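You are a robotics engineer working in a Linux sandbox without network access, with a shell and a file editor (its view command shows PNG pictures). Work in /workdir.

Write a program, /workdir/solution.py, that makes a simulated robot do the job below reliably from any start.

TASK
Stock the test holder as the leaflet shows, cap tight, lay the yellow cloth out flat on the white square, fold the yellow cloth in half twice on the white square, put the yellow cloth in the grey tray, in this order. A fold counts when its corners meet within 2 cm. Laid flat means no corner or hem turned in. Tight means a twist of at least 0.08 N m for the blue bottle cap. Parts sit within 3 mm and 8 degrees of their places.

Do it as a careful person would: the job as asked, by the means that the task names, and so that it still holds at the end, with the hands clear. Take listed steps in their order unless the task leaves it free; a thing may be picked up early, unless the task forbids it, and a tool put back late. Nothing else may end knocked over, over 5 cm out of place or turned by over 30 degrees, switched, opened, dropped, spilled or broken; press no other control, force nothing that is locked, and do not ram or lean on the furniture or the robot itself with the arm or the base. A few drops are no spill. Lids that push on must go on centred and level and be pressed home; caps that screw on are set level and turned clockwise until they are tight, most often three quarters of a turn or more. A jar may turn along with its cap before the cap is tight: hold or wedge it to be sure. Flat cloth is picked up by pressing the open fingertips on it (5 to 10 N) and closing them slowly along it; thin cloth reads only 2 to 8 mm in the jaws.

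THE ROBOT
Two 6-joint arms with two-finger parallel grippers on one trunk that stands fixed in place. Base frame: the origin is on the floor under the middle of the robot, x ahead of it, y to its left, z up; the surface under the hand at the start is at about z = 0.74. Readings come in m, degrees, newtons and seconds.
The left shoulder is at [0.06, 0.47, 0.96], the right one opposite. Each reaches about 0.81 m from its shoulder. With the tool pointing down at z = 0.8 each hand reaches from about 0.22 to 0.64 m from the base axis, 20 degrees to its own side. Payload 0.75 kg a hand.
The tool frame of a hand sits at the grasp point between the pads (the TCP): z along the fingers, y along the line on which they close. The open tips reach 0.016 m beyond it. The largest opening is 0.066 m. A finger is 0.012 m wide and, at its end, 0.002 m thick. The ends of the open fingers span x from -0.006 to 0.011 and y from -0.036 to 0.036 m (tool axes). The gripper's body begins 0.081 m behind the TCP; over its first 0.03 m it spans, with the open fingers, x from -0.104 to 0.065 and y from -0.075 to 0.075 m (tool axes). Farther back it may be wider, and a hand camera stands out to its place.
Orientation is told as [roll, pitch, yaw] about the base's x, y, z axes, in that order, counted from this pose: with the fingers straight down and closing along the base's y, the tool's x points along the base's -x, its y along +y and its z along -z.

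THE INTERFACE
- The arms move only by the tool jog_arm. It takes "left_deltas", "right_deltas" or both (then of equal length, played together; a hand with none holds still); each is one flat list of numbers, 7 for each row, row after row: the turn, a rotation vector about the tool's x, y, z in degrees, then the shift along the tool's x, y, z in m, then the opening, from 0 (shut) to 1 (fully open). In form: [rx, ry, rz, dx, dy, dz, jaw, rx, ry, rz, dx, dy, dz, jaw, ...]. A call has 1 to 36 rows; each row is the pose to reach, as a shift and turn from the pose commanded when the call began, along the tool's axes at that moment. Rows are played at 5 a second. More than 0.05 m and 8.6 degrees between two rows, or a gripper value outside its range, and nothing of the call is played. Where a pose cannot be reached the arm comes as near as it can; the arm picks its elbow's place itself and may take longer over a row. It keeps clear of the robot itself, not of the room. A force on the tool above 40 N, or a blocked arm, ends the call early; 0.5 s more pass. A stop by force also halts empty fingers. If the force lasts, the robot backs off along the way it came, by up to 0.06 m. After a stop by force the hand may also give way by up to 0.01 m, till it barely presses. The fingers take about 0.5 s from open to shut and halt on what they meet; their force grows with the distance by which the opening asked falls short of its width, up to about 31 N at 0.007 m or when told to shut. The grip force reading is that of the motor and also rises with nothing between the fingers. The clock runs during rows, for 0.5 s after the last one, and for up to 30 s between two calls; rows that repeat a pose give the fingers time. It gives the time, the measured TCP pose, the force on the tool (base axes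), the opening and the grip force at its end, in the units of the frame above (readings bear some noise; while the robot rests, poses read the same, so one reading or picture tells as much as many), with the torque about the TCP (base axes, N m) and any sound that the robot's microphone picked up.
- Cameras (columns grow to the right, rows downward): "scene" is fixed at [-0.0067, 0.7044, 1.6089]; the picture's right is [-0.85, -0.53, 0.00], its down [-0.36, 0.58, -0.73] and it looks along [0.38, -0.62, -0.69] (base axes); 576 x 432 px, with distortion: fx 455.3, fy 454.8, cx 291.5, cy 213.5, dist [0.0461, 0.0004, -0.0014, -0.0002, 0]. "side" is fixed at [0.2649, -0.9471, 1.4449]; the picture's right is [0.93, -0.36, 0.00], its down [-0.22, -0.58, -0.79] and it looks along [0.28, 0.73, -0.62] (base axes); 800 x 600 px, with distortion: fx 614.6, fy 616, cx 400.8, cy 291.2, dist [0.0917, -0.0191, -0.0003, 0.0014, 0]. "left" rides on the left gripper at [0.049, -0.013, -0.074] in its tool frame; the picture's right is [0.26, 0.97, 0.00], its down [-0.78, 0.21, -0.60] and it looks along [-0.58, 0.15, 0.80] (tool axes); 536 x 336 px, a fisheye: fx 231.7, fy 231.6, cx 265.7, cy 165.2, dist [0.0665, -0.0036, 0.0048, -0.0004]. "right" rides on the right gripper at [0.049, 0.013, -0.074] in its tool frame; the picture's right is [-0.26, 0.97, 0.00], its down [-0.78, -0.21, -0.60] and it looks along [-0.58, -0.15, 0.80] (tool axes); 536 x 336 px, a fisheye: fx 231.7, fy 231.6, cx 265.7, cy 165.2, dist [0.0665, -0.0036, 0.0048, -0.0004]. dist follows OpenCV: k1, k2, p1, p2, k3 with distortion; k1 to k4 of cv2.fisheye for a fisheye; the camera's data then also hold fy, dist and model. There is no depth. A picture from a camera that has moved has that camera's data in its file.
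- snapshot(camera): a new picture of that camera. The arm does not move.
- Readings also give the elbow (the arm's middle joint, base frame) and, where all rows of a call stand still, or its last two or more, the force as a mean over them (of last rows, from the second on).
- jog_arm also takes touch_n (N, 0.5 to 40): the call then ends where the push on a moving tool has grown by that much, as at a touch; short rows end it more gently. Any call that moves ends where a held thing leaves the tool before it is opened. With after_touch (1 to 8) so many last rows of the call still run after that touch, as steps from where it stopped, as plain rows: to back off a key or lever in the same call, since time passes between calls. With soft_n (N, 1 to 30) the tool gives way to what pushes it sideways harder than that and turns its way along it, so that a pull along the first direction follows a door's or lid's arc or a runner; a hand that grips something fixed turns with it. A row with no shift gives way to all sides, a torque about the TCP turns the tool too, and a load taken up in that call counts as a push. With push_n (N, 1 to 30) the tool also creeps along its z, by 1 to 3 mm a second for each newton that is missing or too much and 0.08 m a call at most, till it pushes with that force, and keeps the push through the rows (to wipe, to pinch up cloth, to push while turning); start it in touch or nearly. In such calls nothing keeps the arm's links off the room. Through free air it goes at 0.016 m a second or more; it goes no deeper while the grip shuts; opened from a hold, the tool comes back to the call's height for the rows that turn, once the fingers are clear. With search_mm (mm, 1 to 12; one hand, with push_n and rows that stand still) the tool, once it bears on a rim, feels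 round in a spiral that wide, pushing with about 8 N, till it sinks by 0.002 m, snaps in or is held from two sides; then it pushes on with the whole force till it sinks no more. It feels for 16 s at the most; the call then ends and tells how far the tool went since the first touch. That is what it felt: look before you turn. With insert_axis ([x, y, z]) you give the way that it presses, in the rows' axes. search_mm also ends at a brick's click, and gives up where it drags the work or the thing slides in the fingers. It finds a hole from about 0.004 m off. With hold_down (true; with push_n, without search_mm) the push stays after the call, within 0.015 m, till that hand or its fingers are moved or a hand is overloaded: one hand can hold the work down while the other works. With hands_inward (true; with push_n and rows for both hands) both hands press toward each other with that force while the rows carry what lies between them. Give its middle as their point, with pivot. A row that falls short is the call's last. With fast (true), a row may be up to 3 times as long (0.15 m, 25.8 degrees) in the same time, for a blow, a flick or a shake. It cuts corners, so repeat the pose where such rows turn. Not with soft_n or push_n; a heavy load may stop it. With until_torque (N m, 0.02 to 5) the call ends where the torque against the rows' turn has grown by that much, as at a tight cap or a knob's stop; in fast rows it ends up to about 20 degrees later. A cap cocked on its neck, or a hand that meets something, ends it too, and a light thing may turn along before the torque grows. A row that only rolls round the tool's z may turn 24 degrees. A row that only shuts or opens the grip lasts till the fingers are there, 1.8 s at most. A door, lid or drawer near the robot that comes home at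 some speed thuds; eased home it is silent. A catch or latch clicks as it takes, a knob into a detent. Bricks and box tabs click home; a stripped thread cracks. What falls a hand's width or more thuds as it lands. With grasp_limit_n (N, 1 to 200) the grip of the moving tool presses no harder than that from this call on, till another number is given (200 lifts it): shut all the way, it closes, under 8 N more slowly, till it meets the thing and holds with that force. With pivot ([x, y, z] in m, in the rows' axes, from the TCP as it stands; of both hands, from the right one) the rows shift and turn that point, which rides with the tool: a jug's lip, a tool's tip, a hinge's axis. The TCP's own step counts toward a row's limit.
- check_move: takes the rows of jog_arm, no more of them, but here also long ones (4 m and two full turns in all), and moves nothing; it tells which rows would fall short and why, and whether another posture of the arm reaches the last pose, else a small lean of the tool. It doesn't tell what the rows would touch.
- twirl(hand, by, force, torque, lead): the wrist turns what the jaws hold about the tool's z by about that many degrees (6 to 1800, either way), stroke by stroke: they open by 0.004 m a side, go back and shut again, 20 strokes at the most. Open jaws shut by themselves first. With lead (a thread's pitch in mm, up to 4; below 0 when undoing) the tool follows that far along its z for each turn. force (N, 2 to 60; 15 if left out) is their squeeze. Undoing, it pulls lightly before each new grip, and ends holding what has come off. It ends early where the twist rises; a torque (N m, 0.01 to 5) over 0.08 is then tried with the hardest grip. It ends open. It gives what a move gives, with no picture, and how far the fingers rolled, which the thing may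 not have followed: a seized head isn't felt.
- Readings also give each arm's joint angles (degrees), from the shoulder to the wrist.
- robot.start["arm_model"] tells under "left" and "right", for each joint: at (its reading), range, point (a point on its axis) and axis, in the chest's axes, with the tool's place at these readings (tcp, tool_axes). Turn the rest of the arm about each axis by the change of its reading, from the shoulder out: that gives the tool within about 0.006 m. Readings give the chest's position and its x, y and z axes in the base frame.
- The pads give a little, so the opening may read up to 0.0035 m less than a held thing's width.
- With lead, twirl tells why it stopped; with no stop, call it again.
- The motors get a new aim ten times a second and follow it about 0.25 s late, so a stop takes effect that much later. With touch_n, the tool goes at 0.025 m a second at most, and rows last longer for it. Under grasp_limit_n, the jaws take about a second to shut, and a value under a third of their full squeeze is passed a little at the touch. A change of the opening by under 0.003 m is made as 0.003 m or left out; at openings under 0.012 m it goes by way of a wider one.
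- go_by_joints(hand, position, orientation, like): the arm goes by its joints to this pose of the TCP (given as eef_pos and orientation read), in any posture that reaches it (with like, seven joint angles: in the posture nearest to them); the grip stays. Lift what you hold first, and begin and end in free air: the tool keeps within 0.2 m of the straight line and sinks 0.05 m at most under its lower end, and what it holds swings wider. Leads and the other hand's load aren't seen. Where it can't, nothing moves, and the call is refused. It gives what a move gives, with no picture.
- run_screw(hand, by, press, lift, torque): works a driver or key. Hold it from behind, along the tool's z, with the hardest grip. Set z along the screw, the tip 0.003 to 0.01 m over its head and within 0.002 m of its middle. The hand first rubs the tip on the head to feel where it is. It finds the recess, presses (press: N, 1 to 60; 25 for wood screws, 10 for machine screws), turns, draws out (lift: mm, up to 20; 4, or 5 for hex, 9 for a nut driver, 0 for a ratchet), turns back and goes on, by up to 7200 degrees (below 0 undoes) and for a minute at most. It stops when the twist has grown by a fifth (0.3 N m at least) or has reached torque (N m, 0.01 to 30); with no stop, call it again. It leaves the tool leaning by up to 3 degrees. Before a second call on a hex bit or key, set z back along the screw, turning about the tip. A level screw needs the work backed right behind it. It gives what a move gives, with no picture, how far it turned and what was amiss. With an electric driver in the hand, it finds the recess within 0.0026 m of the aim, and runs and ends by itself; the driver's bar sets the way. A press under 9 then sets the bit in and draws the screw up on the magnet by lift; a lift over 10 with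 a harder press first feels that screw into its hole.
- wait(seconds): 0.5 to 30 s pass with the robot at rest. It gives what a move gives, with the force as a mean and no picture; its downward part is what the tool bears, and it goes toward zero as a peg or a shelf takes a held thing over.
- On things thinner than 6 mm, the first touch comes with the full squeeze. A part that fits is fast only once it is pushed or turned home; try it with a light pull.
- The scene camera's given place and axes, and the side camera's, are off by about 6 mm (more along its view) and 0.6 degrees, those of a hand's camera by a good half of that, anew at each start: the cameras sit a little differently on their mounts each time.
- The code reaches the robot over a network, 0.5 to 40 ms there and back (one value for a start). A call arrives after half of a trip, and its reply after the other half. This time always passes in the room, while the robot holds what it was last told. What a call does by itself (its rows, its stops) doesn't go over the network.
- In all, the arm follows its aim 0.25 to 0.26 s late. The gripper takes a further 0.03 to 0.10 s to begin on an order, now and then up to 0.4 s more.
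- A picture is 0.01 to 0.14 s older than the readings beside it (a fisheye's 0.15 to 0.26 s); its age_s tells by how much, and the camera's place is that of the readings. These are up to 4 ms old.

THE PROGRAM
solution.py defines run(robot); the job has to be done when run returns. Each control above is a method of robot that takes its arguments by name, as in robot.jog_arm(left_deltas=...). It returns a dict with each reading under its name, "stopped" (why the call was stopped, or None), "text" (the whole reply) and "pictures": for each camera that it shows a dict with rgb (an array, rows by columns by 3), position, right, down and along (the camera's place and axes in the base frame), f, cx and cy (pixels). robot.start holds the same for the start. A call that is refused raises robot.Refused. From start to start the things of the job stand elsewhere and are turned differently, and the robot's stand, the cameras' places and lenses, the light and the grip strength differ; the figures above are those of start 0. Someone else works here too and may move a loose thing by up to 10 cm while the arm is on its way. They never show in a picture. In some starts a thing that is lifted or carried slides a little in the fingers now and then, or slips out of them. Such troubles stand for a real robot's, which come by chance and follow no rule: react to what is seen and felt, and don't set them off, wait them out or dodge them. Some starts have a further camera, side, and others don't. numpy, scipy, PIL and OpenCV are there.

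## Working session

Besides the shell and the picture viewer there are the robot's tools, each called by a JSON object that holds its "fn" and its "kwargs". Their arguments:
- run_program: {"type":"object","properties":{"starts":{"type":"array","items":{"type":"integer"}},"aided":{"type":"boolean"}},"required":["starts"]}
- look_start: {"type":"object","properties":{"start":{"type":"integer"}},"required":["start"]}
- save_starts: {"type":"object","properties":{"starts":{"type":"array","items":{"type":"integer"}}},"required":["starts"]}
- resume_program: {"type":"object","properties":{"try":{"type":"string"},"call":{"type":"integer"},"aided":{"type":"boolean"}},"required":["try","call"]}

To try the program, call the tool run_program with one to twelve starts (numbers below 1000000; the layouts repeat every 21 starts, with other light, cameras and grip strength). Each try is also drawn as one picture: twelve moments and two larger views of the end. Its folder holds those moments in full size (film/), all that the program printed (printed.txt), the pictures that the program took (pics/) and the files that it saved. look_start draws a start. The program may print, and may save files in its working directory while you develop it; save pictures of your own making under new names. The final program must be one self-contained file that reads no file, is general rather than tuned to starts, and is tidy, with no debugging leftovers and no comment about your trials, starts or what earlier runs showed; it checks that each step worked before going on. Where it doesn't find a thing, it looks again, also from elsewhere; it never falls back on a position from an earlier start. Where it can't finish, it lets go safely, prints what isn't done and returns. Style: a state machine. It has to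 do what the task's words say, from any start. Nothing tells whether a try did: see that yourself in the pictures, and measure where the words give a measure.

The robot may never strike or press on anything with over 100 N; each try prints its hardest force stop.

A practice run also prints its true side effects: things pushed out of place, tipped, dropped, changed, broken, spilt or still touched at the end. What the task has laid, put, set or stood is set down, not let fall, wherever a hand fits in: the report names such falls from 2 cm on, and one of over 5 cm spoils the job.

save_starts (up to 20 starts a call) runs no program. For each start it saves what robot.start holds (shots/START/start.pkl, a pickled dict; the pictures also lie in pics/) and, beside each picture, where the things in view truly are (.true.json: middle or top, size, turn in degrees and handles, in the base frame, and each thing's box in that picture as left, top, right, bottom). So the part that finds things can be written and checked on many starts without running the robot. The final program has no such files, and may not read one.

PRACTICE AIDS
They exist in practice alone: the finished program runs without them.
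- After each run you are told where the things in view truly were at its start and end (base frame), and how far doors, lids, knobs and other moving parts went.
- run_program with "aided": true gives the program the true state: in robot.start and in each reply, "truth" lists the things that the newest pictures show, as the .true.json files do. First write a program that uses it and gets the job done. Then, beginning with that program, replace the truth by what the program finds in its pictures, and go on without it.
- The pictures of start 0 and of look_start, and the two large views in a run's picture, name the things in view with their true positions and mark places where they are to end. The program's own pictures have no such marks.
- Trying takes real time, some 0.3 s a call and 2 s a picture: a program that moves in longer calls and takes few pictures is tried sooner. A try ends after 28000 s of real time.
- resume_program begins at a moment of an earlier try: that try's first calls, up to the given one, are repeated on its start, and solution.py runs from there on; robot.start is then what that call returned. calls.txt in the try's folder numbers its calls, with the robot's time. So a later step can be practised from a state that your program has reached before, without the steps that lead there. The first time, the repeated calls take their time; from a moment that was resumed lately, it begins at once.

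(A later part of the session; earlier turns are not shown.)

```bash
cd /workdir; sed -n 280,578p src/i_cloth.py
```

```text
                arm.check_stop()
            arm, way = next(iter(ways.items()))
            nearest = int(np.argmin([norm(p - arm.pose[0]) for p, _ in way]))
            note("lead stopped", arm.stopped, [(a.opening, a.squeeze) for a in ways])
            ways = {arm: way[nearest:] for arm, way in ways.items()}

    def shift(self, poses, vector, **options):
        self.lead({arm: [(p + vector, R)] for arm, (p, R) in poses.items()}, **options)

    def nip(self, poses, opening):
        """Press the open fingertips on the cloth, close them slowly along it and lift them a little."""
        self.shift(poses, UP * 0.014, step=0.015)
        rows = {arm: arm.commands_for([arm.joints_for(p + UP * 0.003, R, margin=-9.0)] * 3) for arm, (p, R) in poses.items()}
        pushes = {arm: [arm.command_to_push(arm.joints_for(*pose, margin=-9.0), -UP * self.PUSH)] for arm, pose in poses.items()}
        while True:
            count = 1 + int(max(arm.opening for arm in poses) / 0.004)
            if play({arm: rows.pop(arm, []) + push * (count + 3) for arm, push in pushes.items()}, 0.0, count):
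                break
            note("nip stopped", [(arm.stopped, arm.opening) for arm in poses])
            for arm in poses:
                arm.check_stop()
                arm.jaw = arm.opening / arm.MAX_OPENING
        heights = {arm: self.tip(arm)[2] - abs(R[2, 0]) * self.TIP_WIDTH / 2 - self.place.bench for arm, (_, R) in poses.items()}
        self.shift(poses, UP * 0.012, step=0.006, rest=2)
        for arm, height in heights.items():
            if arm.opening < self.SINGLE:
                arm.touches.append(np.clip(height - 0.002, -0.012, 0.004))
        note("took", opening, [(arm.hand[0], arm.opening) for arm in poses])

    def take(self, pinches, retry):
        self.hover({pinch.arm: pinch.pose for pinch in pinches}, self.OPENING)
        self.grasp(pinches, retry)

    def grasp(self, pinches, retry):
        """Pinch the cloth up with each hand; one that comes up empty may try again with a wider span."""
        poses = {pinch.arm: pinch.pose for pinch in pinches}
        self.nip(poses, self.OPENING)
        for pinch in pinches if retry else ():
            arm, (p, R) = pinch.arm, pinch.pose
            if arm.opening < self.THINNEST and arm.joints_for(p + pinch.inward * 0.01, R) is not None:
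                arm.move([(p + UP * 0.03, R)])
                arm.grip(self.OPENING + 0.012)
                self.nip({arm: (p + pinch.inward * 0.01, R)}, self.OPENING + 0.012)
        if min(arm.opening for arm in poses) < self.THINNEST:
            self.open_out(poses)
            raise Moved("the fingers did not get hold of the cloth")

    def open_out(self, poses):
        """Open the fingertips lightly pressed down, which flattens what they pinched."""
        self.shift(poses, UP * -0.006, step=0.005)
        self.shift(poses, UP * -0.006, rest=6, opening=self.OPENING + 0.003)
        self.lead({arm: [(p + UP * height, R) for height in (0.015, 0.06)] for arm, (p, R) in poses.items()}, step=0.02)

    def stretch(self):
        """Draw the hands apart until the cloth between them is taut. Gives their distance."""
        left, right = arms = self.place.arms
        poses, span = [arm.pose for arm in arms], self.tip(left) - self.tip(right)
        for more in np.arange(0.016, 0.33 - norm(span), 0.016):
            self.lead({arm: [(p + unit(span) * more * share, R)] for arm, (p, R), share in zip(arms, poses, (0.5, -0.5))})
            short = norm(span) + more - norm(self.tip(left) - self.tip(right))
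            if short > 0.011 or min(left.opening, right.opening) < self.THINNEST:
                break
        note("stretch", round(norm(span), 3), round(norm(self.tip(left) - self.tip(right)), 3), left.opening, right.opening)
        return norm(self.tip(left) - self.tip(right))

    def look(self, centre, z=0.003):
        """The cloth's outline, seen from both sides if it can be."""
        place, views, stands = self.place, [], {}
        for arm in place.arms:
            side = np.sign(arm.chain.shoulder[1])
            way = np.array([centre[0] - 0.08, centre[1] + 0.19 * side, 0.0]) - at_height(arm.chain.shoulder, 0.0)
            if norm(way) < 0.66:
                stands[arm] = at_height(arm.chain.shoulder + unit(way) * np.clip(norm(way), 0.28, 0.52), place.bench + 0.28)
            else:
                place.park(arm)
        for lean in (8, 32):
            self.approach({arm: (p, tool_axes(heading_of(centre - p[:2]) - 12 * np.sign(arm.chain.shoulder[1]), lean))
                           for arm, p in stands.items()}, Arm.MAX_OPENING)
            views += [place.look(arm) for arm in stands]
        note(views=views)
        return Outline(views, place.bench + z)

    def find(self, spots, z):
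        """The cloth's whole outline, looked for at one place after another."""
        for spot in spots:
            with contextlib.suppress(Moved):
                outline = self.look(spot, z)
                return outline if outline.whole else self.look(outline.centre, z)
        raise Moved("the cloth is not to be seen")


class Course:
    """A way to take the cloth with one hand or two, carry it, and lay it down so that it trails behind them.

    A station is the point between the hands, its height, and the share of the turn that they have made.
    """

    def __init__(self, hands, pinches, turn):
        self.hands, self.pinches, self.turn = hands, pinches, turn
        self.here = np.mean([pinch.spot for pinch in pinches], 0)
        self.width = 2 * norm(pinches[0].spot - self.here)
        self.cost = sum(pinch.cost for pinch in pinches) + abs(turn) / 100

    def is_level(self, pinch, height, share):
        return height < 0.035

    def ways(self, stations, width):
        """Each hand's poses at some stations, and the cost of the worst of them."""
        hands, ways, worst = self.hands, {pinch.arm: [] for pinch in self.pinches}, 0.0
        for (xy, height, share), pinch in itertools.product(stations, self.pinches):
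            aside = about("z", self.turn * share) @ at_height(unit(pinch.spot - self.here), 0.0) * width / 2
            cost, pose = hands.pose(pinch.arm, hands.point(xy, height) + aside, pinch.heading + self.turn * share,
                                    self.is_level(pinch, height, share), pinch.least_lean)
            if pose is None:
                return None, np.inf
            ways[pinch.arm].append(pose)
            worst = max(worst, cost)
        return ways, worst

    def works(self, ways, starts):
        """Whether the hands can go through their poses, clear of things and of each other."""
        if not ways or min(self.hands.place.clearance(way, self.hands.OPENING, cloth=False).min() for way in ways.values()) < 0.002:
            return False
        counts = np.max([arm.rows_needed(way, 0.05, starts[arm]) for arm, way in ways.items()], axis=0)
        paths = [arm.path_through(way, counts, starts[arm]) for arm, way in ways.items()]
        if any(path is None for path in paths):
            return False
        return len(ways) == 1 or min(Arm.gap_to(*ways, *pair) for pair in zip(*paths)) > 0.01

    def rate(self, stations, width=None):
        """Add the cost of going through some stations; it is endless where that cannot be done."""
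        ways, cost = self.ways([(self.here, 0.001, 0.0)] + stations, width or self.width) if self.cost < np.inf else (None, 0)
        self.cost += cost if self.works(ways, {pinch.arm: pinch.pose for pinch in self.pinches}) else np.inf

    def follow(self, stations, width, step, rest=0):
        self.hands.lead(self.ways(stations, width)[0], step=step, rest=rest)
        note(*["slipped"] * int(min(pinch.arm.opening for pinch in self.pinches) < self.hands.THINNEST))

    def poses_at(self, station, width):
        return {arm: way[0] for arm, way in self.ways([station], width)[0].items()}

    @staticmethod
    def best(courses, what, most=4):
        """The cheapest of the first few courses that can be run."""
        usable = list(itertools.islice((course for course in courses if course.cost < np.inf), most))
        if not usable:
            raise NoWay(f"the hands find no way to {what}")
        return min(usable, key=lambda course: course.cost)


class Draw(Course):
    """Draws the cloth by its edge along a heading to a point. The strip beyond the fingers hangs down, so they
    stay above it and land with a step back: then it is not turned under."""

    BACK_STEP = 0.025

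    def landing(self, edge, heading):
        self.way = flat(heading)
        self.touch = edge - self.way * self.hands.OPENING / 2
        return [(self.touch + self.way * self.BACK_STEP, 0.03, 1.0), (self.touch, 0.003, 1.0)]

    def let_go(self, width):
        self.hands.open_out(self.poses_at((self.touch, 0.0, 1.0), width))


class Tow(Draw):
    """Draws the cloth over the bench by one tip, which also pulls it out to its length."""

    def __init__(self, hands, pinch, end):
        heading = heading_of(end - pinch.spot)
        super().__init__(hands, [pinch], np.clip(wrap(heading + 180 - heading_of(pinch.inward)), -45, 45))
        self.middle = end - flat(heading) * 0.14
        landing = self.landing(end, heading)
        run = self.touch - self.here
        self.stations = [(self.here, 0.04, 0.0), (self.here + 0.45 * run, np.clip(norm(run) / 2, 0.04, 0.1), 0.5)] + landing
        self.rate(self.stations)

    @classmethod
    def plan(cls, hands, outline, goal, tried):
        way, options = unit(goal - outline.centre), []
        for arm, tip in itertools.product(hands.place.arms, outline.tips):
            end = goal + way * 0.15
            end = end - flat(arm.heading_to(end)) * max(arm.distance_to(end) - 0.66, 0)
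            gain = min((tip.point - outline.centre) @ way, 0.1) + 0.5 * (end - goal) @ way
            cost = 0.3 * tip.oddness - gain / 0.02 + 2 * sum(norm(tip.point - xy) < 0.04 for xy in tried)
            if arm.distance_to(tip.point) < 0.74 and (end - tip.point) @ way > 0.06:
                options += [(cost + pinch.cost, pinch, end) for pinch in hands.pinches(arm, outline, tip.point, heading_of(tip.inward) + 90)[:4]]
        return cls.best((cls(hands, pinch, end) for _, pinch, end in sorted(options, key=lambda option: option[0])), "get at the cloth", 1)

    def run(self):
        self.hands.take(self.pinches, retry=True)
        self.follow(self.stations, 0.0, 0.03)
        self.let_go(0.0)


class Lay(Draw):
    """Lifts the cloth by two tips, stretches it between the hands, and lays it down toward the robot or away from it."""

    HEIGHT, ACROSS = 0.27, 0

    def __init__(self, hands, outline, pinches, home):
        span = pinches[0].spot - pinches[1].spot
        super().__init__(hands, pinches, wrap(90 - heading_of(span)))
        self.away = (outline.centre - self.here) @ flat(-self.turn) < 0
        heading, self.middle = (0, home) if self.away else (180, np.array([hands.place.square.origin[0] - 0.055, home[1]]))
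        aloft = home - [0.02, 0.0]
        self.rise = [(self.here, 0.05, 0.0), (0.7 * self.here + 0.3 * aloft, 0.16, 0.3), (aloft, self.HEIGHT - 0.02, 1.0)]
        landing = self.landing(self.middle + flat(heading) * CLOTH_SIDE / 2, heading)
        for run in (0.26, 0.24, 0.23, 0.22, 0.21):
            start = self.touch - self.way * run
            start[0] = np.clip(start[0], 0.26, 0.61)
            self.fall = [(start, self.HEIGHT, 1.0), (start + self.way * 0.015, 0.205, 1.0)] + landing
            if self.ways(self.fall, max(self.width, 0.2))[0]:
                break
        self.rate(self.rise + self.fall, max(self.width, 0.2))

    @classmethod
    def plan(cls, hands, outline, tips, home):
        options = []
        for ends in (tips, tips[::-1]):
            along = heading_of(ends[0].point - ends[1].point)
            if abs(wrap(90 - along)) < 125:
                options += itertools.product(*(hands.pinches(arm, outline, tip.point, along + cls.ACROSS)[:5] for arm, tip in zip(hands.place.arms, ends)))
        options = [pair for pair in sorted(options, key=lambda pair: pair[0].cost + pair[1].cost)
                   if Arm.gap_to(*hands.place.arms, *(pinch.arm.joints_for(*pinch.pose) for pinch in pair)) > 0.028]
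        return cls.best((cls(hands, outline, pair, home) for pair in options[:10]), "lay the cloth down", 1)

    def run(self):
        hands = self.hands
        hands.take(self.pinches, retry=True)
        self.follow(self.rise, self.width, 0.035)
        width = hands.stretch() + 0.002
        if not self.works(self.ways(self.fall, width)[0], {arm: arm.pose for arm in hands.place.arms}):
            width = max(self.width, 0.2)
        self.follow(self.fall[:-1], width, 0.028)
        self.follow(self.fall[-1:], width, 0.01)
        self.let_go(width)


class Lift(Course):
    """Lifts the heaped cloth clear of everything and sets it down elsewhere."""

    def __init__(self, hands, pinch, middle):
        super().__init__(hands, [pinch], 0.0)
        self.middle, arm = middle, pinch.arm
        over = [xy - flat(arm.heading_to(xy)) * max(arm.distance_to(xy) - 0.6, 0) for xy in (self.here, middle)]
        self.stations = [(self.here, 0.1, 0.0), (over[0], 0.3, 0.0), (over[1], 0.3, 0.0), (middle, 0.04, 0.0)]
        self.rate(self.stations)

    @classmethod
    def plan(cls, hands, outline, middle):
        pinches = [pinch for arm in hands.place.arms for pinch in hands.pinches(arm, outline, outline.centre, arm.heading_to(outline.centre))]
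        return cls.best((cls(hands, pinch, middle) for pinch in sorted(pinches, key=lambda pinch: pinch.cost)), "lift the cloth", 1)

    def run(self):
        self.hands.take(self.pinches, retry=False)
        self.follow(self.stations, 0.0, 0.03)
        self.hands.lead(self.ways([(self.middle, 0.1, 0.0)], 0.0)[0], step=0.012, opening=Arm.MAX_OPENING)


class Slide(Course):
    """Presses the shut fingertips on the cloth and draws it along, or only its upper half if it is folded."""

    INSIDE, PUSH, DRAG, TRAIL = 0.02, 3.5, 3.0, 0.22
    HALF_DIAGONAL = CLOTH_SIDE / np.sqrt(2)

    def __init__(self, hands, pinches, end, turn=0.0, middle=None):
        super().__init__(hands, pinches, turn)
        self.end, self.middle = end, middle
        self.rate([(end, 0.0, 1.0), (end, 0.06, 1.0)])

    @classmethod
    def between(cls, hands, spot, end, *outcome):
        arm = min(hands.place.arms, key=lambda arm: max(arm.distance_to(spot), arm.distance_to(end)))
        for heading in arm.heading_to((spot + end) / 2) + np.array([0, 30, -30]):
            yield cls(hands, [Pinch(hands, arm, spot, heading, spot - end)], end, *outcome)

    @classmethod
    def by_far_hem(cls, hands, outline, aim):
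        """Both hands draw the cloth away from the robot, which unrolls a near hem that is turned under."""
        ahead = outline.axis_near(0)
        corners = [outline.corner(ahead + side) for side in (45, -45)]
        spots = [corner - flat(ahead + side) * cls.INSIDE for corner, side in zip(corners, (45, -45))]
        here, turn = np.mean(spots, 0), wrap(90 - heading_of(corners[0] - corners[1]))
        behind = np.array([cls.HALF_DIAGONAL - cls.INSIDE, 0.0]) / np.sqrt(2)

        def courses():
            for run, share in itertools.product((0.075, 0.06, 0.045), (1.0, 0.5, 0.0)):
                end = np.array([here[0] + run, here[1] + np.clip(aim[1] - here[1], -0.4 * run, 0.4 * run) * share])
                pinches = [Pinch(hands, arm, spot, arm.heading_to(spot + (end - here) / 2), here - end) for arm, spot in zip(hands.place.arms, spots)]
                yield cls(hands, pinches, end, turn, end - behind)

        return cls.best(courses(), "draw the cloth out", 1)

    @classmethod
    def options(cls, tip, outward, aim, least):
        """The slides by a corner, each with a cost for what it leaves to be done. The cloth swings in as a trailer does."""
        spot = tip.point - flat(outward) * cls.INSIDE
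        for swerve, run in itertools.product(np.arange(-24, 25, 4), np.arange(least, 0.2, 0.005)):
```

```bash
cd /workdir; cat src/j_job.py; cat exp/w0.py exp/w2.py exp/w4.py exp/w3.py
```

```text
# ---------------------------------------------------------------- the job

class Job:
    """The state machine. Each state does one step, checks it, and gives the state that follows.

    survey -> choose_part -> pick_up -> (drag | set_down | seat | put_cap_on -> tighten_cap) -> check_part -> choose_part ...
    -> inspect_cloth -> (spread | fold | fold_again | stow) -> inspect_cloth ... -> check_holder -> finish

    A fault in any state leads to recover, and from there to a new look at the bench or at the cloth.
    """

    MOST_SURVEYS, MOST_CLOTH_LOOKS = 12, 40
    SURVEY_SHIFTS = np.array([[0.0, 0.0, 0.0], [-0.02, 0.04, 0.01], [0.01, -0.04, 0.02]])

    def __init__(self, robot):
        self.place = Workplace(robot)
        self.hands = Hands(self.place)
        self.goal = self.carry = self.spreading = self.outline = self.cloth_at = None
        self.cap_tight = self.stowed = False
        self.folds = -1
        self.surveys = self.misses = self.cloth_looks = 0

    def run(self):
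        state = self.survey
        while state:
            note(state=state)
            try:
                state = state()
            except Exception as fault:
                print(f"{state.__name__.replace('_', ' ')}: {fault}")
                note(fault=fault)
                state = self.recover

    def open_goals(self):
        return [goal for goal in self.place.goals if goal not in self.place.seated or goal.shape is CAP and not self.cap_tight]

    @property
    def stocked(self):
        return bool(self.place.goals) and not self.open_goals()

    # ---- the holder

    def survey(self):
        place = self.place
        if self.surveys == self.MOST_SURVEYS:
            return self.finish
        self.surveys += 1
        views = place.look_round(self.SURVEY_SHIFTS[(self.surveys - 1) % len(self.SURVEY_SHIFTS)])
        if not place.calibrated:
            place.calibrate(views)
        place.find_fixtures(views)
        place.take_stock(views)
        self.cap_tight &= place.goals[1] in place.seated
        self.spreading = self.spreading or Spreading(self.hands)
        if place.heap.any():
            self.cloth_at = np.median(BENCH_GRID.xy[place.heap > 0], axis=0)
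        note(survey=self)
        return self.choose_part

    def choose_part(self):
        """Plan the next carry for the first part of the leaflet that is not yet in its place."""
        place = self.place
        if self.stocked:
            return self.inspect_cloth
        self.goal = goal = self.open_goals()[0]
        if goal in place.seated:
            place.seated.remove(goal)
            place.loose.append(Body(CAP, goal.at(0.002)))
        parts = sorted((part for part in place.loose if part.shape is goal.shape), key=lambda part: norm(part.middle - goal.foot))
        for roomy, part in itertools.product((True, False), parts):
            with contextlib.suppress(Failed):
                self.carry = Carry(place, Planner(place, part, goal, roomy).next_transfer())
                note(carry=self.carry)
                return self.pick_up
        self.misses += 1
        print(f"the {goal.shape.name} is " + ("out of reach" if parts else "not to be seen"))
        return self.survey if self.misses % 2 else self.uncover

    def uncover(self):
        """Lift the cloth aside, for a part may lie under it or too near it."""
        place, outline = self.place, self.hands.find(self.cloth_spots(), 0.003)
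        spots = [self.spreading.home + [x, y] for x in (-0.07, 0.0) for y in (-0.1, -0.05, 0.0, 0.05, 0.1)]
        things = [outline.centre, place.tray.origin[:2]] + [part.middle[:2] for part in place.loose]
        self.cloth_at = max(spots, key=lambda spot: norm(np.array(things) - spot).min())
        Lift.plan(self.hands, outline, self.cloth_at).run()
        return self.survey

    def pick_up(self):
        transfer = self.carry.transfer
        self.carry.pick_up()
        self.misses = 0
        if self.carry.way_nearer() is not None:
            return self.drag
        if transfer.target is not self.goal:
            return self.set_down
        if self.goal.shape is not CAP:
            return self.seat
        return self.tighten_cap if norm(transfer.part.foot - self.goal.foot) < 0.003 else self.put_cap_on

    def drag(self):
        self.carry.drag(self.carry.way_nearer())
        return self.survey

    def set_down(self):
        self.carry.set_down()
        return self.choose_part

    def seat(self):
        self.carry.seat()
        return self.check_part

    def put_cap_on(self):
        self.carry.set_on_bottle()
        return self.tighten_cap

    def tighten_cap(self):
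        self.carry.held = None
        self.cap_tight = Capping(self.place, self.carry.arm).tighten()
        self.carry.let_go()
        return self.check_part

    def check_part(self):
        if not self.place.sits([self.place.look(self.carry.arm)], self.goal):
            raise Moved(f"the {self.goal.shape.name} is not seen in its place")
        self.place.seated.append(self.goal)
        if self.goal.shape is CAP and not self.cap_tight:
            raise Failed("the cap is not tight yet")
        return self.choose_part

    # ---- the cloth

    def cloth_spots(self):
        square, tray = self.place.square.origin[:2], self.place.tray.origin[:2]
        return [spot for spot in (self.cloth_at, (square + tray) / 2, square, tray) if spot is not None]

    def inspect_cloth(self):
        place = self.place
        if self.cloth_looks == self.MOST_CLOTH_LOOKS:
            return self.finish
        self.cloth_looks += 1
        place.heap[:] = 0.0
        self.outline = outline = self.hands.find(self.cloth_spots(), 0.003 + 0.002 * max(self.folds, 0))
        self.cloth_at = outline.centre
        note(outline=outline, job=self)
        return self.judge_cloth

    def judge_cloth(self):
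        """Each fold counts only if the stage before it was seen on the square."""
        place, folds, hems = self.place, self.outline.folds(self.spreading.lenient), self.hands.point(self.outline.border)
        on_square = np.abs(place.square.own(hems)[:, :2]).max() < Square.HALF + (0.012 if folds else 0.007)
        if folds == self.folds == 2:
            self.stowed = np.abs(place.tray.own(hems)[:, :2]).max() < Tray.HALF + 0.006
            return self.check_holder if self.stowed else self.stow
        self.stowed = False
        if folds is not None and folds <= self.folds + 1 and on_square:
            self.folds = folds
            return (self.fold, self.fold_again, self.stow)[folds]
        self.folds = -1
        return self.spread

    def spread(self):
        self.cloth_at = self.spreading.step(self.outline)
        return self.inspect_cloth

    def fold(self):
        return self.follow(lambda: FirstFold.plan(self.hands, self.outline))

    def fold_again(self):
        return self.follow(lambda: SecondFold.plan(self.hands, self.outline))

    def stow(self):
        self.place.find_tray()
        return self.follow(lambda: Stow.plan(self.hands, self.outline))

    def follow(self, plan):
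        """Run a course with the cloth; where there is none from how it lies, it is laid out anew."""
        try:
            course = plan()
        except NoWay as fault:
            print(fault)
            self.folds = -1
            return self.spread
        note(course=course)
        course.run()
        self.cloth_at = course.middle
        return self.inspect_cloth

    # ---- the end

    def check_holder(self):
        place = self.place
        views = place.look_at(place.holder.origin)
        place.seated = [goal for goal in place.goals if place.sits(views, goal)]
        return self.finish if self.stocked else self.survey

    def put_down(self):
        if self.carry and self.carry.held:
                self.carry.put_back()
            self.carry.held = None
        for arm in self.place.arms:
                self.place.free(arm)

    def recover(self):
        self.put_down()
        return self.inspect_cloth if self.stocked else self.survey

    def finish(self):
        self.put_down()
            self.place.park_both()
        steps = {"stock the test holder": self.place.goals and len(self.place.seated) == len(self.place.goals),
                 "tighten the cap": self.cap_tight, "lay the cloth out flat": self.folds >= 0,
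                 "fold the cloth twice": self.folds == 2, "put the cloth in the tray": self.stowed}
        left = [step for step, done in steps.items() if not done]
        print("Not done: " + ", ".join(left) if left else "The job is done.")


def run(robot):
    Job(robot).run()

# ---- watching the cloth
ST=int(re.search(r'start(\d+)',os.getcwd()).group(1)) if 'start' in os.getcwd() else 0; T0=time.time()
def minutes(): return (time.time()-T0)/60
def rel(label,arms,origin):
    rb=D.rb; t=rb.tag; rb.tag='snap '+label
    for a in arms: rb.snapshot(camera=a.hand)
    rb.tag=t; c=thing('yellow cloth')
    if not c: print('    ',label,'no truth'); return
    C=np.array(c['own_corners']); f=lambda X:str(mm([*(X[:2]-origin),X[2]-.74])).replace(' ','')
    print('    @',label,len(rb.log)+D.base,*[f'{a.opening*1e3:.1f}' for a in arms],'top',mm(c['top_z']-.74),*[f(x) for x in C],'max',mm(max(norm(x-y) for x in C for y in C)))
def after(cls,name,label,before=None):
    old=getattr(cls,name)
    def new(self,*a,**k):
        if before: before(self,*a)
        r=old(self,*a,**k); l=label(self,*a)
        if l: rel(l,[p.arm for p in self.pinches],np.mean([D.job.hands.tip(p.arm)[:2] for p in self.pinches],0))
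        return r
    setattr(cls,name,new)
D.limit=12
Stow.ALL_LAYERS=0.001
def _follow(self,st,width,step,rest=0):
    arms=[p.arm for p in self.pinches]
    if st is self.rise:
        Course.follow(self,st[:1],width,step); rel('low',arms,self.here); Course.follow(self,st[1:],width,step,rest); rel('hang',arms,st[-1][0])
    else: Course.follow(self,st,width,step,rest); rel('down',arms,self.end)
Fold.follow=_follow
_m=Pinch.move_to_edge
def _mte(self,inset):
    t=D.rb.tag; D.rb.tag='snap edge'; r=_m(self,inset); D.rb.tag=t; return r
Pinch.move_to_edge=_mte
after(Stow,'follow',lambda s,st,*a:'carried' if st is s.carry else 'rise' if st is s.rise else None)
def _stop(self): print('SPREAD'); return None
_stop.__name__='spread'; Job.spread=_stop
def _check(self): print('STOWED',minutes()); return None
_check.__name__='check_holder'; Job.check_holder=_check
def _choose(self): return self.inspect_cloth
_choose.__name__='choose_part'; Job.choose_part=_choose; Job.stocked=property(lambda s:bool(s.place.goals))
Job.stow=_stop
D.limit=12
P=dict(inside=0.028,outside=0.006,rinset=0.007,rspan=0.046,spread=0.004,up=0.012,ahead=0.012,tilt=14,hang=0.155,spare=0.06); Stow.ALL_LAYERS=0.001
class Hem(EdgePinch):
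    INSIDE,OUTSIDE=P['inside'],P['outside']
    def look(self):
        edge=self.spot-self.inward[:2]*self.INSIDE
        view, steps, edges = self.hands.place.look(self.arm), np.arange(-0.025, 0.012, 0.0005), []
        for aside in np.linspace(-0.012, 0.012, 5):
            X = self.hands.point(edge, 0.001) + steps[:, None] * self.inward + aside * np.cross(UP, self.inward)
            pixels = view.pixels(X); seen = view.sees(X, pixels)
            first = np.argmax(seen & (likeness("cloth", view.colours(pixels)) > 0.5))
            edges += [steps[first]] * bool(first > 1 and seen[first - 2])
        print('   hem edge',mm(np.array(edges)))
        s=self.inward*np.clip(np.median(edges) if edges else 0,-.01,.01)
        self.spot,self.middle,self.shut=self.spot+s[:2],self.middle+s,(self.shut[0]+s,self.shut[1]); self.pose=self.pose_at(self.span)
    def close(self):
        hands,arm=self.hands,self.arm
        hands.shift({arm: self.pose}, UP * 0.006, step=0.015, opening=self.span)
        play({arm: [self.push_at(self.span, -UP * self.PUSH)]})
        while True:
            openings = np.r_[np.linspace(arm.opening, 0.0, 2 + int(arm.opening / 0.004))[1:], 0.0]
            if play({arm: [self.push_at(opening, self.inward * self.DRAG - UP * self.PUSH) for opening in openings]}, 0.0): break
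            arm.check_stop(); arm.jaw = arm.opening / arm.MAX_OPENING
        arm.grip(0.0, rows=2)
        print("   shut", mm(hands.tip(arm) - hands.point(self.spot)), arm.opening, arm.squeeze)
        hands.shift({arm:self.shut},UP*0.006,step=0.006)
class Fold2(Course):
    def __init__(self,hands,pinches,turn,edge,spare):
        super().__init__(hands,pinches,turn); self.way=flat(0)
        self.end,self.middle=edge-self.way*0.02,edge-self.way*CLOTH_SIDE/4
        start=self.end-self.way*(0.105+spare); u,a=P['up'],P['ahead']
        self.rise=[(self.here,0.03,0.0,0,0),(self.here,P['hang'],0.0,u,0),(start,P['hang'],1.0,u,0)]
        self.fall=[(start+self.way*.005,0.127,1.0,u,0),(self.end-self.way*.02,.024,1.0,0,a),(self.end,0.01,1.0,0,a)]
        self.leave=[(self.end+self.way*x,h,1.0,0,a) for x,h in ((0.01,.01),(.024,.01),(.024,.06))]
        self.rate(self.rise+self.fall+self.leave)
    def ways(self,stations,width):
        hands, ways, worst = self.hands, {pinch.arm: [] for pinch in self.pinches}, 0.0
        for (xy, height, share,*more), pinch in itertools.product(stations, self.pinches):
            left=isinstance(pinch,Hem); u,a=more if more and left else (0,0)
            aside = about("z", self.turn * share) @ at_height(unit(pinch.spot - self.here), 0.0) * width / 2
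            cost, pose = hands.pose(pinch.arm, hands.point(xy+self.way*a, height+u) + aside, pinch.heading + self.turn * share, True, pinch.least_lean, pinch.sense*P['tilt'] if left else 0)
            if pose is None: return None, np.inf
            ways[pinch.arm].append(pose); worst = max(worst, cost)
        return ways, worst
    @classmethod
    def plan(cls,hands,outline):
        x=hands.place.square.origin[0]; along=outline.axis_near(0); L,R=hands.place.arms
        spot=outline.midway(outline.centre+flat(along+90)*(outline.reach(outline.centre,along+90)-0.025),along)
        edge=spot+flat(along+90)*(outline.reach(spot,along+90)-0.003)
        pairs=[(Hem(hands,L,edge,along-90,side),Fold.pairs(hands,outline,0.0,(24,lean))[0][1]) for lean in (36,44,52) for side in (90,-90)]
        print([(round(a.cost,1),round(b.cost,1)) for a,b in pairs])
        return cls.best((cls(hands,pair,-along,np.array([x+ahead,outline.centre[1]-P['inside']/2]),spare) for ahead,spare in ((0.03,P['spare']),(0.015,0.05),(0,0.04)) for pair in pairs if pair[0].pose and pair[1].pose),'fold again',1)
    def run(self):
        hands=self.hands; hem,nip=self.pinches; arms=[p.arm for p in self.pinches]
        hands.hover({p.arm:p.pose for p in self.pinches},P['rspan']); hands.shift({p.arm:p.pose for p in self.pinches},UP*0.025)
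        D.rb.tag='snap edge'; hem.look(); D.rb.tag='x'; hem.close(); rel('hem',arms[:1],self.here)
        D.rb.tag='snap edge'; nip.move_to_edge(P['rinset']); D.rb.tag='x'; hands.nip({nip.arm:nip.pose},P['rspan'])
        width=norm(hem.spot-nip.spot)+P['spread']
        self.follow(self.rise[:1],width,0.02); rel('low',arms,self.here)
        self.follow(self.rise[1:],width,0.02,rest=3); rel('hang',arms,self.rise[-1][0])
        self.follow(self.fall,width,0.018); rel('down',arms,self.end)
        hands.lead(self.ways(self.leave[:1],width)[0],opening=0.02); hands.lead(self.ways(self.leave[1:],width)[0],step=0.012); rel('left',arms,self.end)
Fold.second=classmethod(lambda cls,h,o:Fold2.plan(h,o))
after(Stow,'follow',lambda s,st,*a:'carried' if st is s.carry else 'rise' if st is s.rise else None)
def _stop(self): print('SPREAD'); return None
_stop.__name__='spread'; Job.spread=_stop
def _check(self): print('STOWED',minutes()); return None
_check.__name__='check_holder'; Job.check_holder=_check
def _choose(self): return self.inspect_cloth
_choose.__name__='choose_part'; Job.choose_part=_choose; Job.stocked=property(lambda s:bool(s.place.goals))
```

```bash
cd /workdir; cat src/b_arm.py
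```

```text
# ---------------------------------------------------------------- arms

# A finger at some places along the tool's z: its span in x, and its inner and outer face beyond the opening.
FINGER = 0.001 * np.array([[-80, -24, 24, 7.0, 26.0], [-52, -28, 29, 6.5, 26.0], [-36, -21, 20, 5.0, 23.5],
                           [10, -2.5, 9, 0.5, 4.0], [16, -0.5, 8, 0.0, 2.0]]).T


HAND_BALLS = 0.001 * np.array([[3, 0, 0, 25], [0, 0, -45, 45], [0, -50, -90, 36], [0, 50, -90, 36], [0, 0, -100, 45],
                               [48, 0, -85, 32], [-80, 0, -105, 38], [-80, 0, -135, 38]])


def finger_distance(X, opening):
    """Roughly how far points, in tool axes, lie from the fingers."""
    x, y, z = X[..., 0], np.abs(X[..., 1]) - opening / 2, X[..., 2]
    low, high, inner, outer = (np.interp(z, FINGER[0], column) for column in FINGER[1:])
    return np.maximum.reduce([low - x, x - high, inner - y, y - outer, z - FINGER[0, -1]])


def hand_points(opening):
    """Points all over a hand, in tool axes, and the room that each should keep."""
    fingers = [[x, side * (y + opening / 2), z] for z in (0.016, 0.01, 0.002, -0.008, -0.02, -0.036, -0.052, -0.07)
               for low, high, *faces in [[np.interp(z, FINGER[0], column) for column in FINGER[1:]]]
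               for x in np.linspace(low, high, 4) for y in faces for side in (-1, 1)]
    blocks = [((-25, 25), range(-75, 76, 25), (-78, -103)), ((40, 65), (-25, 0, 25), (-80, -100)),
              ((-108, -85, -60), (-28, 0, 28), (-98, -140)), ((-38, 0, 38), (-38, 0, 38), (-140, -200))]
    body = 0.001 * np.array([point for block in blocks for point in itertools.product(*block)])
    return np.vstack([fingers, body]), np.r_[np.zeros(len(fingers)), np.full(len(body), 0.008)]


class Chain:
    """The kinematics of one arm, as its motors tell them."""

    USED = [0, 1, 3, 4, 5, 6]
    MASSES = np.array([0.79, 0.32, 0.41, 0.12, 0.6])

    def __init__(self, model, chest, chest_axes):
        self.zero = np.radians(np.array(model["at"])[self.USED])
        self.limits = np.radians(np.array(model["range"])[self.USED])
        self.points = np.array(model["point"])[self.USED] @ chest_axes + chest
        self.axes = unit(np.array(model["axis"])[self.USED] @ chest_axes)
        self.tcp = np.array(model["tcp"]) @ chest_axes + chest
        self.tool = nearest_rotation((np.array(model["tool_axes"]) @ chest_axes).T)
        self.shoulder = self.points[1]

    def frames(self, q):
        R, t, axes, points = np.eye(3), np.zeros(3), np.empty((6, 3)), np.empty((6, 3))
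        for j in range(6):
            axes[j], points[j] = R @ self.axes[j], R @ self.points[j] + t
            R = R @ rotation(self.axes[j] * (q[j] - self.zero[j]))
            t = points[j] - R @ self.points[j]
        return R @ self.tcp + t, R @ self.tool, axes, points

    def pose(self, q):
        return self.frames(q)[:2]

    def jacobian(self, q, point=None):
        p, _, axes, points = self.frames(q)
        return np.vstack([np.cross(axes, (p if point is None else point) - points).T, axes.T])

    def posture(self, p, R):
        """Joint angles with the elbow up and the wrist bent down that come near a pose."""
        wrist = p - R[:, 2] * norm(self.tcp - self.points[4])
        span = wrist - self.shoulder
        upper, fore = self.points[2] - self.shoulder, self.points[4] - self.points[2]
        a, b, c = norm(upper), norm(fore), norm(span)
        if not abs(a - b) + 0.1 < c < a + b - 0.002:
            return None
        out = unit(at_height(upper + fore, 0.0))
        slope = lambda v: np.arctan2(v[2], v @ out)
        upper_slope = np.arcsin(span[2] / c) + np.arccos((a * a + c * c - b * b) / (2 * a * c))
        fore_slope = np.arcsin(span[2] / c) - np.arccos((b * b + c * c - a * a) / (2 * b * c))
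        q = self.zero.copy()
        q[0] += np.radians(wrap(heading_of(span) - heading_of(out))) * np.sign(self.axes[0, 2])
        q[1] += slope(upper) - upper_slope
        q[2] += slope(fore) - fore_slope - (slope(upper) - upper_slope)
        q[3:] = 0.0
        _, straight, axes, _ = self.frames(q)
        forward, across = straight[:, 2], axes[4]
        bend = np.cross(forward, R[:, 2])
        q[4] = np.arctan2(norm(bend), forward @ R[:, 2])
        q[3] = np.arctan2(np.cross(across, bend) @ axes[3], across @ bend)
        _, unrolled, axes, _ = self.frames(q)
        q[5] = np.arctan2(np.cross(unrolled[:, 0], R[:, 0]) @ axes[5], unrolled[:, 0] @ R[:, 0])
        return q

    def weight_torque(self, q):
        _, R, axes, points = self.frames(q)
        middles = np.vstack([(points[1:5] + points[2:6]) / 2, points[5] + R @ [-0.015, 0.0, 0.01]])
        return np.array([axes[j] @ np.cross(middles[j - 1:] - points[j], -9.81 * UP).T @ self.MASSES[j - 1:]
                         for j in (1, 2)])


class Arm:
    """One arm. Poses are true poses: the calibrated joint offsets, sag and friction are allowed for."""

    STEP, STEP_DEGREES = 0.04, 7.5
    MAX_OPENING = 0.066
    GIVE = np.radians([0.55, 0.3, 0.25, 1.2, 1.2, 5.7])
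    LEAST, MOST = np.radians([[-180, -180, 11, -123, 7, -180], [78, 180, 180, 123, 180, 180]])

    def __init__(self, robot, hand):
        start = robot.start
        self.robot, self.hand = robot, hand
        self.chain = Chain(start["arm_model"][hand], np.array(start["chest position"]), np.array(start["chest axes"]))
        self.offsets, self.touches = np.zeros(6), []
        self.jaw = 1.0
        self.read(start, astray=True)

    def read(self, reply, astray=False):
        """Take in a reply; `astray` tells that the call has left the commanded pose unknown."""
        self.reply = reply
        self.opening, self.squeeze = reply[self.hand + "_opening"], reply[self.hand + "_gripper_force"]
        self.force = np.array(reply.get(self.hand + "_mean force", reply[self.hand + "_wrist_force"]))
        q = np.radians(np.array(reply[self.hand + "_joint angles"])[Chain.USED])
        p, R = self.chain.pose(q)
        weights = np.array([1, 1, 1, 0.15, 0.15, 0.15])
        J = self.chain.jacobian(q) * weights[:, None]
        miss = np.r_[reply[self.hand + "_eef_pos"] - p, turn_of(from_angles(reply[self.hand + "_orientation"]) @ R.T)] * weights
        self.q = q + np.linalg.solve(J.T @ J + 0.15 ** 2 * np.eye(6), J.T @ miss)
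        self.stopped = reply.get("stopped") or ("held back" if self.hand + " hand out of reach" in reply.get("text", "") else None)
        if astray or self.stopped:
            self.command, self.astray = self.q - self.lag(self.q, 0), True

    def check_stop(self):
        """A call may end because something left the fingers; any other stop is a fault."""
        if self.stopped and "left the tool" not in self.stopped:
            raise Failed(f"the {self.hand} arm was {self.stopped}")

    @property
    def pose(self):
        return self.chain.pose(self.q + self.offsets)

    def joints_for(self, p, R, margin=3.0):
        """Motor angles for a true pose, or None where it is out of reach."""
        q = self.chain.posture(np.asarray(p, float), R)
        if q is None:
            return None
        q = q - self.offsets
        low, high = np.maximum(self.chain.limits[:, 0], self.LEAST), np.minimum(self.chain.limits[:, 1], self.MOST)
        return q if min((q - low).min(), (high - q).min()) > np.radians(margin) else None

    def strain(self, q):
        """A cost for postures near the ends of the arm's range."""
        elbow, twist, bend, roll = np.abs(np.degrees(q[2:]))
        return ramp(elbow, 45, 14) + ramp(bend, 30, 10) + 0.4 * ramp(twist, 20, 120) + 0.3 * ramp(roll, 0, 180) ** 2

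    def bulk(self, q):
        """Balls that cover the arm from the elbow on: their middles and radii."""
        p, R, _, joints = self.chain.frames(q + self.offsets)
        links = np.vstack([np.linspace(joints[2], joints[4], 9), np.linspace(joints[4], p - R[:, 2] * 0.13, 4)])
        return np.vstack([p + HAND_BALLS[:, :3] @ R.T, links]), np.r_[HAND_BALLS[:, 3], np.full(len(links), 0.05)]

    def gap_to(self, other, q, other_q):
        """The room between two arms at some motor angles."""
        (mine, my_radii), (theirs, their_radii) = self.bulk(q), other.bulk(other_q)
        return (norm(mine[:, None] - theirs) - my_radii[:, None] - their_radii).min()

    def heading_to(self, point):
        return heading_of(np.asarray(point)[:2] - self.chain.shoulder[:2])

    def distance_to(self, point):
        return norm(np.asarray(point)[..., :2] - self.chain.shoulder[:2])

    def lag(self, q, direction):
        """How far the joints rest from their command after moving in a direction (-1 to 1 for each)."""
        shoulder, elbow = self.chain.weight_torque(q)
        sag = np.array([0.0, 0.171 * shoulder, 0.163 * elbow, 0.0, 0.03, 0.0])
        friction = np.array([0.26, 0.101 * abs(shoulder), 0.40, 0.10, 0.08, 0.32])
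        return np.radians(sag - friction * direction)

    def commands_for(self, path):
        """Joint commands that lead along a path of motor angles."""
        commands, before, middle = [], self.q, self.lag(self.q, 0)
        direction = np.clip((self.q - self.command - middle) / (self.lag(self.q, 1) - middle), -1, 1)
        for q in path:
            direction = np.clip(direction + (q - before) / np.radians(0.06), -1, 1)
            commands.append(q - self.lag(q, direction))
            before = q
        return commands

    def command_to_push(self, q, force):
        """The joint command with which the tool, held up at some motor angles, pushes with a force."""
        torque = np.asarray(force) @ self.chain.jacobian(q)[:3]
        return q - self.lag(q, np.clip(torque / 0.3, -1, 1)) + self.GIVE * torque

    def swing(self, q):
        """Go by the joints, through free air; the commanded pose is known afterwards."""
        command = q - self.lag(q, np.clip((q - self.q) / np.radians(0.06), -1, 1))
        p, R = self.chain.pose(command)
        try:
            reply = self.robot.go_by_joints(hand=self.hand, position=p.tolist(), orientation=to_angles(R).tolist(),
                                            like=np.insert(np.degrees(command), 2, 0.0).tolist())
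        except self.robot.Refused as refusal:
            raise Failed(f"the {self.hand} arm finds no way ({refusal})")
        self.command, self.astray = command, False
        self.read(reply)

    def rows_for(self, commands, jaws):
        p0, R0 = self.chain.pose(self.command)
        rows = []
        for command, jaw in zip(commands, jaws):
            p, R = self.chain.pose(command)
            rows += [*np.degrees(turn_of(R0.T @ R)), *(R0.T @ (p - p0)), jaw]
        return [round(float(v), 6) for v in rows]

    def rows_needed(self, poses, step, start=None):
        """How many rows each straight line through some poses takes."""
        poses = [start or self.pose] + list(poses)
        return [int(np.ceil(max(norm(p1 - p0) / step, np.degrees(norm(turn_of(R1 @ R0.T))) / self.STEP_DEGREES, 1e-6)))
                for (p0, R0), (p1, R1) in zip(poses, poses[1:])]

    def path_through(self, poses, counts=None, start=None):
        """Motor angles along straight lines through true poses, or None where one is out of reach."""
        counts = self.rows_needed(poses, self.STEP, start) if counts is None else counts
        path = [self.joints_for(*between(first, second, (k + 1) / count), margin=-2.0)
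                for first, second, count in zip([start or self.pose] + list(poses), poses, counts) for k in range(count)]
        if any(q is None for q in path) or np.abs(np.diff([path[0]] + path, axis=0)).max() > 0.6:
            return None
        return path

    def move(self, poses, **options):
        return move({self: poses}, **options)

    def shift(self, vector, **options):
        p, R = self.pose
        return self.move([(p + vector, R)], **options)

    def bear(self, q, force):
        """Push with a force on what holds the tool up at some motor angles; without force, come to rest there."""
        return play({self: [self.command_to_push(q, force)]})

    def roll(self, degrees):
        """Turn the last joint alone, clockwise as seen from the wrist. Gives the twist that it then reads."""
        count = int(np.ceil(abs(degrees) / 20))
        commands = [self.command + np.eye(6)[5] * np.radians(degrees) * (k + 1) / count for k in range(count)]
        reply = self.robot.jog_arm(**{self.hand + "_deltas": self.rows_for(commands, [self.jaw] * count)})
        self.command = commands[-1]
        self.read(reply)
        return -np.array(reply[self.hand + "_torque"]) @ self.pose[1][:, 2]

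    def aim(self, own, goal, within=0.0004):
        """Bring a point that rides with the tool over a goal, by the wrist alone, whose joints stick least."""
        for _ in range(3):
            p, R = self.pose
            miss = (goal - p - R @ own)[:2]
            if norm(miss) < within:
                break
            J = self.chain.jacobian(self.q + self.offsets, p + R @ own)[:2, 3:5]
            change = np.zeros(6)
            change[3:5] = np.linalg.solve(J.T @ J + 0.015 ** 2 * np.eye(2), J.T @ miss)
            slack = self.commands_for([self.q + change])[0] - self.command
            play({self: [self.command + np.where(change * slack > change ** 2, slack, change) * (change != 0)]})

    def grip(self, opening, rows=1, **options):
        """Set the fingers to an opening in metres, evenly over some rows."""
        jaws = np.linspace(self.jaw, np.clip(opening / self.MAX_OPENING, 0, 1), rows + 1)[1:]
        deltas = [v for jaw in jaws for v in [0.0] * 6 + [float(jaw)]]
        self.jaw = float(jaws[-1])
        self.read(self.robot.jog_arm(**{self.hand + "_deltas": deltas}, **options), astray="push_n" in options)

    def press(self, force, rows=3, **options):
        """Creep straight down until the tool pushes with a force."""
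        self.grip(self.jaw * self.MAX_OPENING, rows, push_n=force, **options)

    def pause(self, seconds=0.5):
        self.read(self.robot.wait(seconds=seconds))


def play(commands, opening=None, last_rows=None, **options):
    """Run joint commands of one arm, or of both side by side; tells whether nothing stopped them.
    The fingers go to an opening meanwhile, or only during some last rows."""
    arms = list(commands)
    given = np.array([[arm.command] + list(commands[arm]) for arm in arms]).swapaxes(0, 1)
    rows = []
    for before, after in zip(given, given[1:]):
        count = max(arm.rows_needed([arm.chain.pose(b)], 0.045, arm.chain.pose(a))[0] for arm, a, b in zip(arms, before, after))
        rows += [before + (after - before) * (k + 1) / count for k in range(count)]
    shares = np.clip(1 - np.arange(len(rows))[::-1] / (last_rows or len(rows)), 0, 1)
    jaws = [arm.jaw + shares * (0 if opening is None else min(opening / arm.MAX_OPENING, 1) - arm.jaw) for arm in arms]
    for k in range(0, len(rows), 36):
        part = np.array(rows[k:k + 36])
        reply = arms[0].robot.jog_arm(**{arm.hand + "_deltas": arm.rows_for(part[:, n], jaws[n][k:k + 36])
                                         for n, arm in enumerate(arms)}, **options)
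        for n, arm in enumerate(arms):
            arm.command, arm.jaw = part[-1, n], float(jaws[n][k:k + 36][-1])
            arm.read(reply, astray="push_n" in options)
        if any(arm.stopped for arm in arms):
            return False
    return True


def move(ways, step=Arm.STEP, rest=0, force=np.zeros(3), **options):
    """Lead one hand, or both side by side, along straight lines through true poses, maybe pushing with a force."""
    counts = np.max([arm.rows_needed(poses, step) for arm, poses in ways.items()], axis=0)
    commands = {}
    for arm, poses in ways.items():
        path = arm.path_through(poses, counts)
        if path is None:
            raise Failed(f"the {arm.hand} hand has no straight way to {np.round(poses[-1][0], 3)}")
        commands[arm] = [command + arm.GIVE * (force @ arm.chain.jacobian(command)[:3])
                         for command in arm.commands_for(path + path[-1:] * rest)]
    return play(commands, **options)
```

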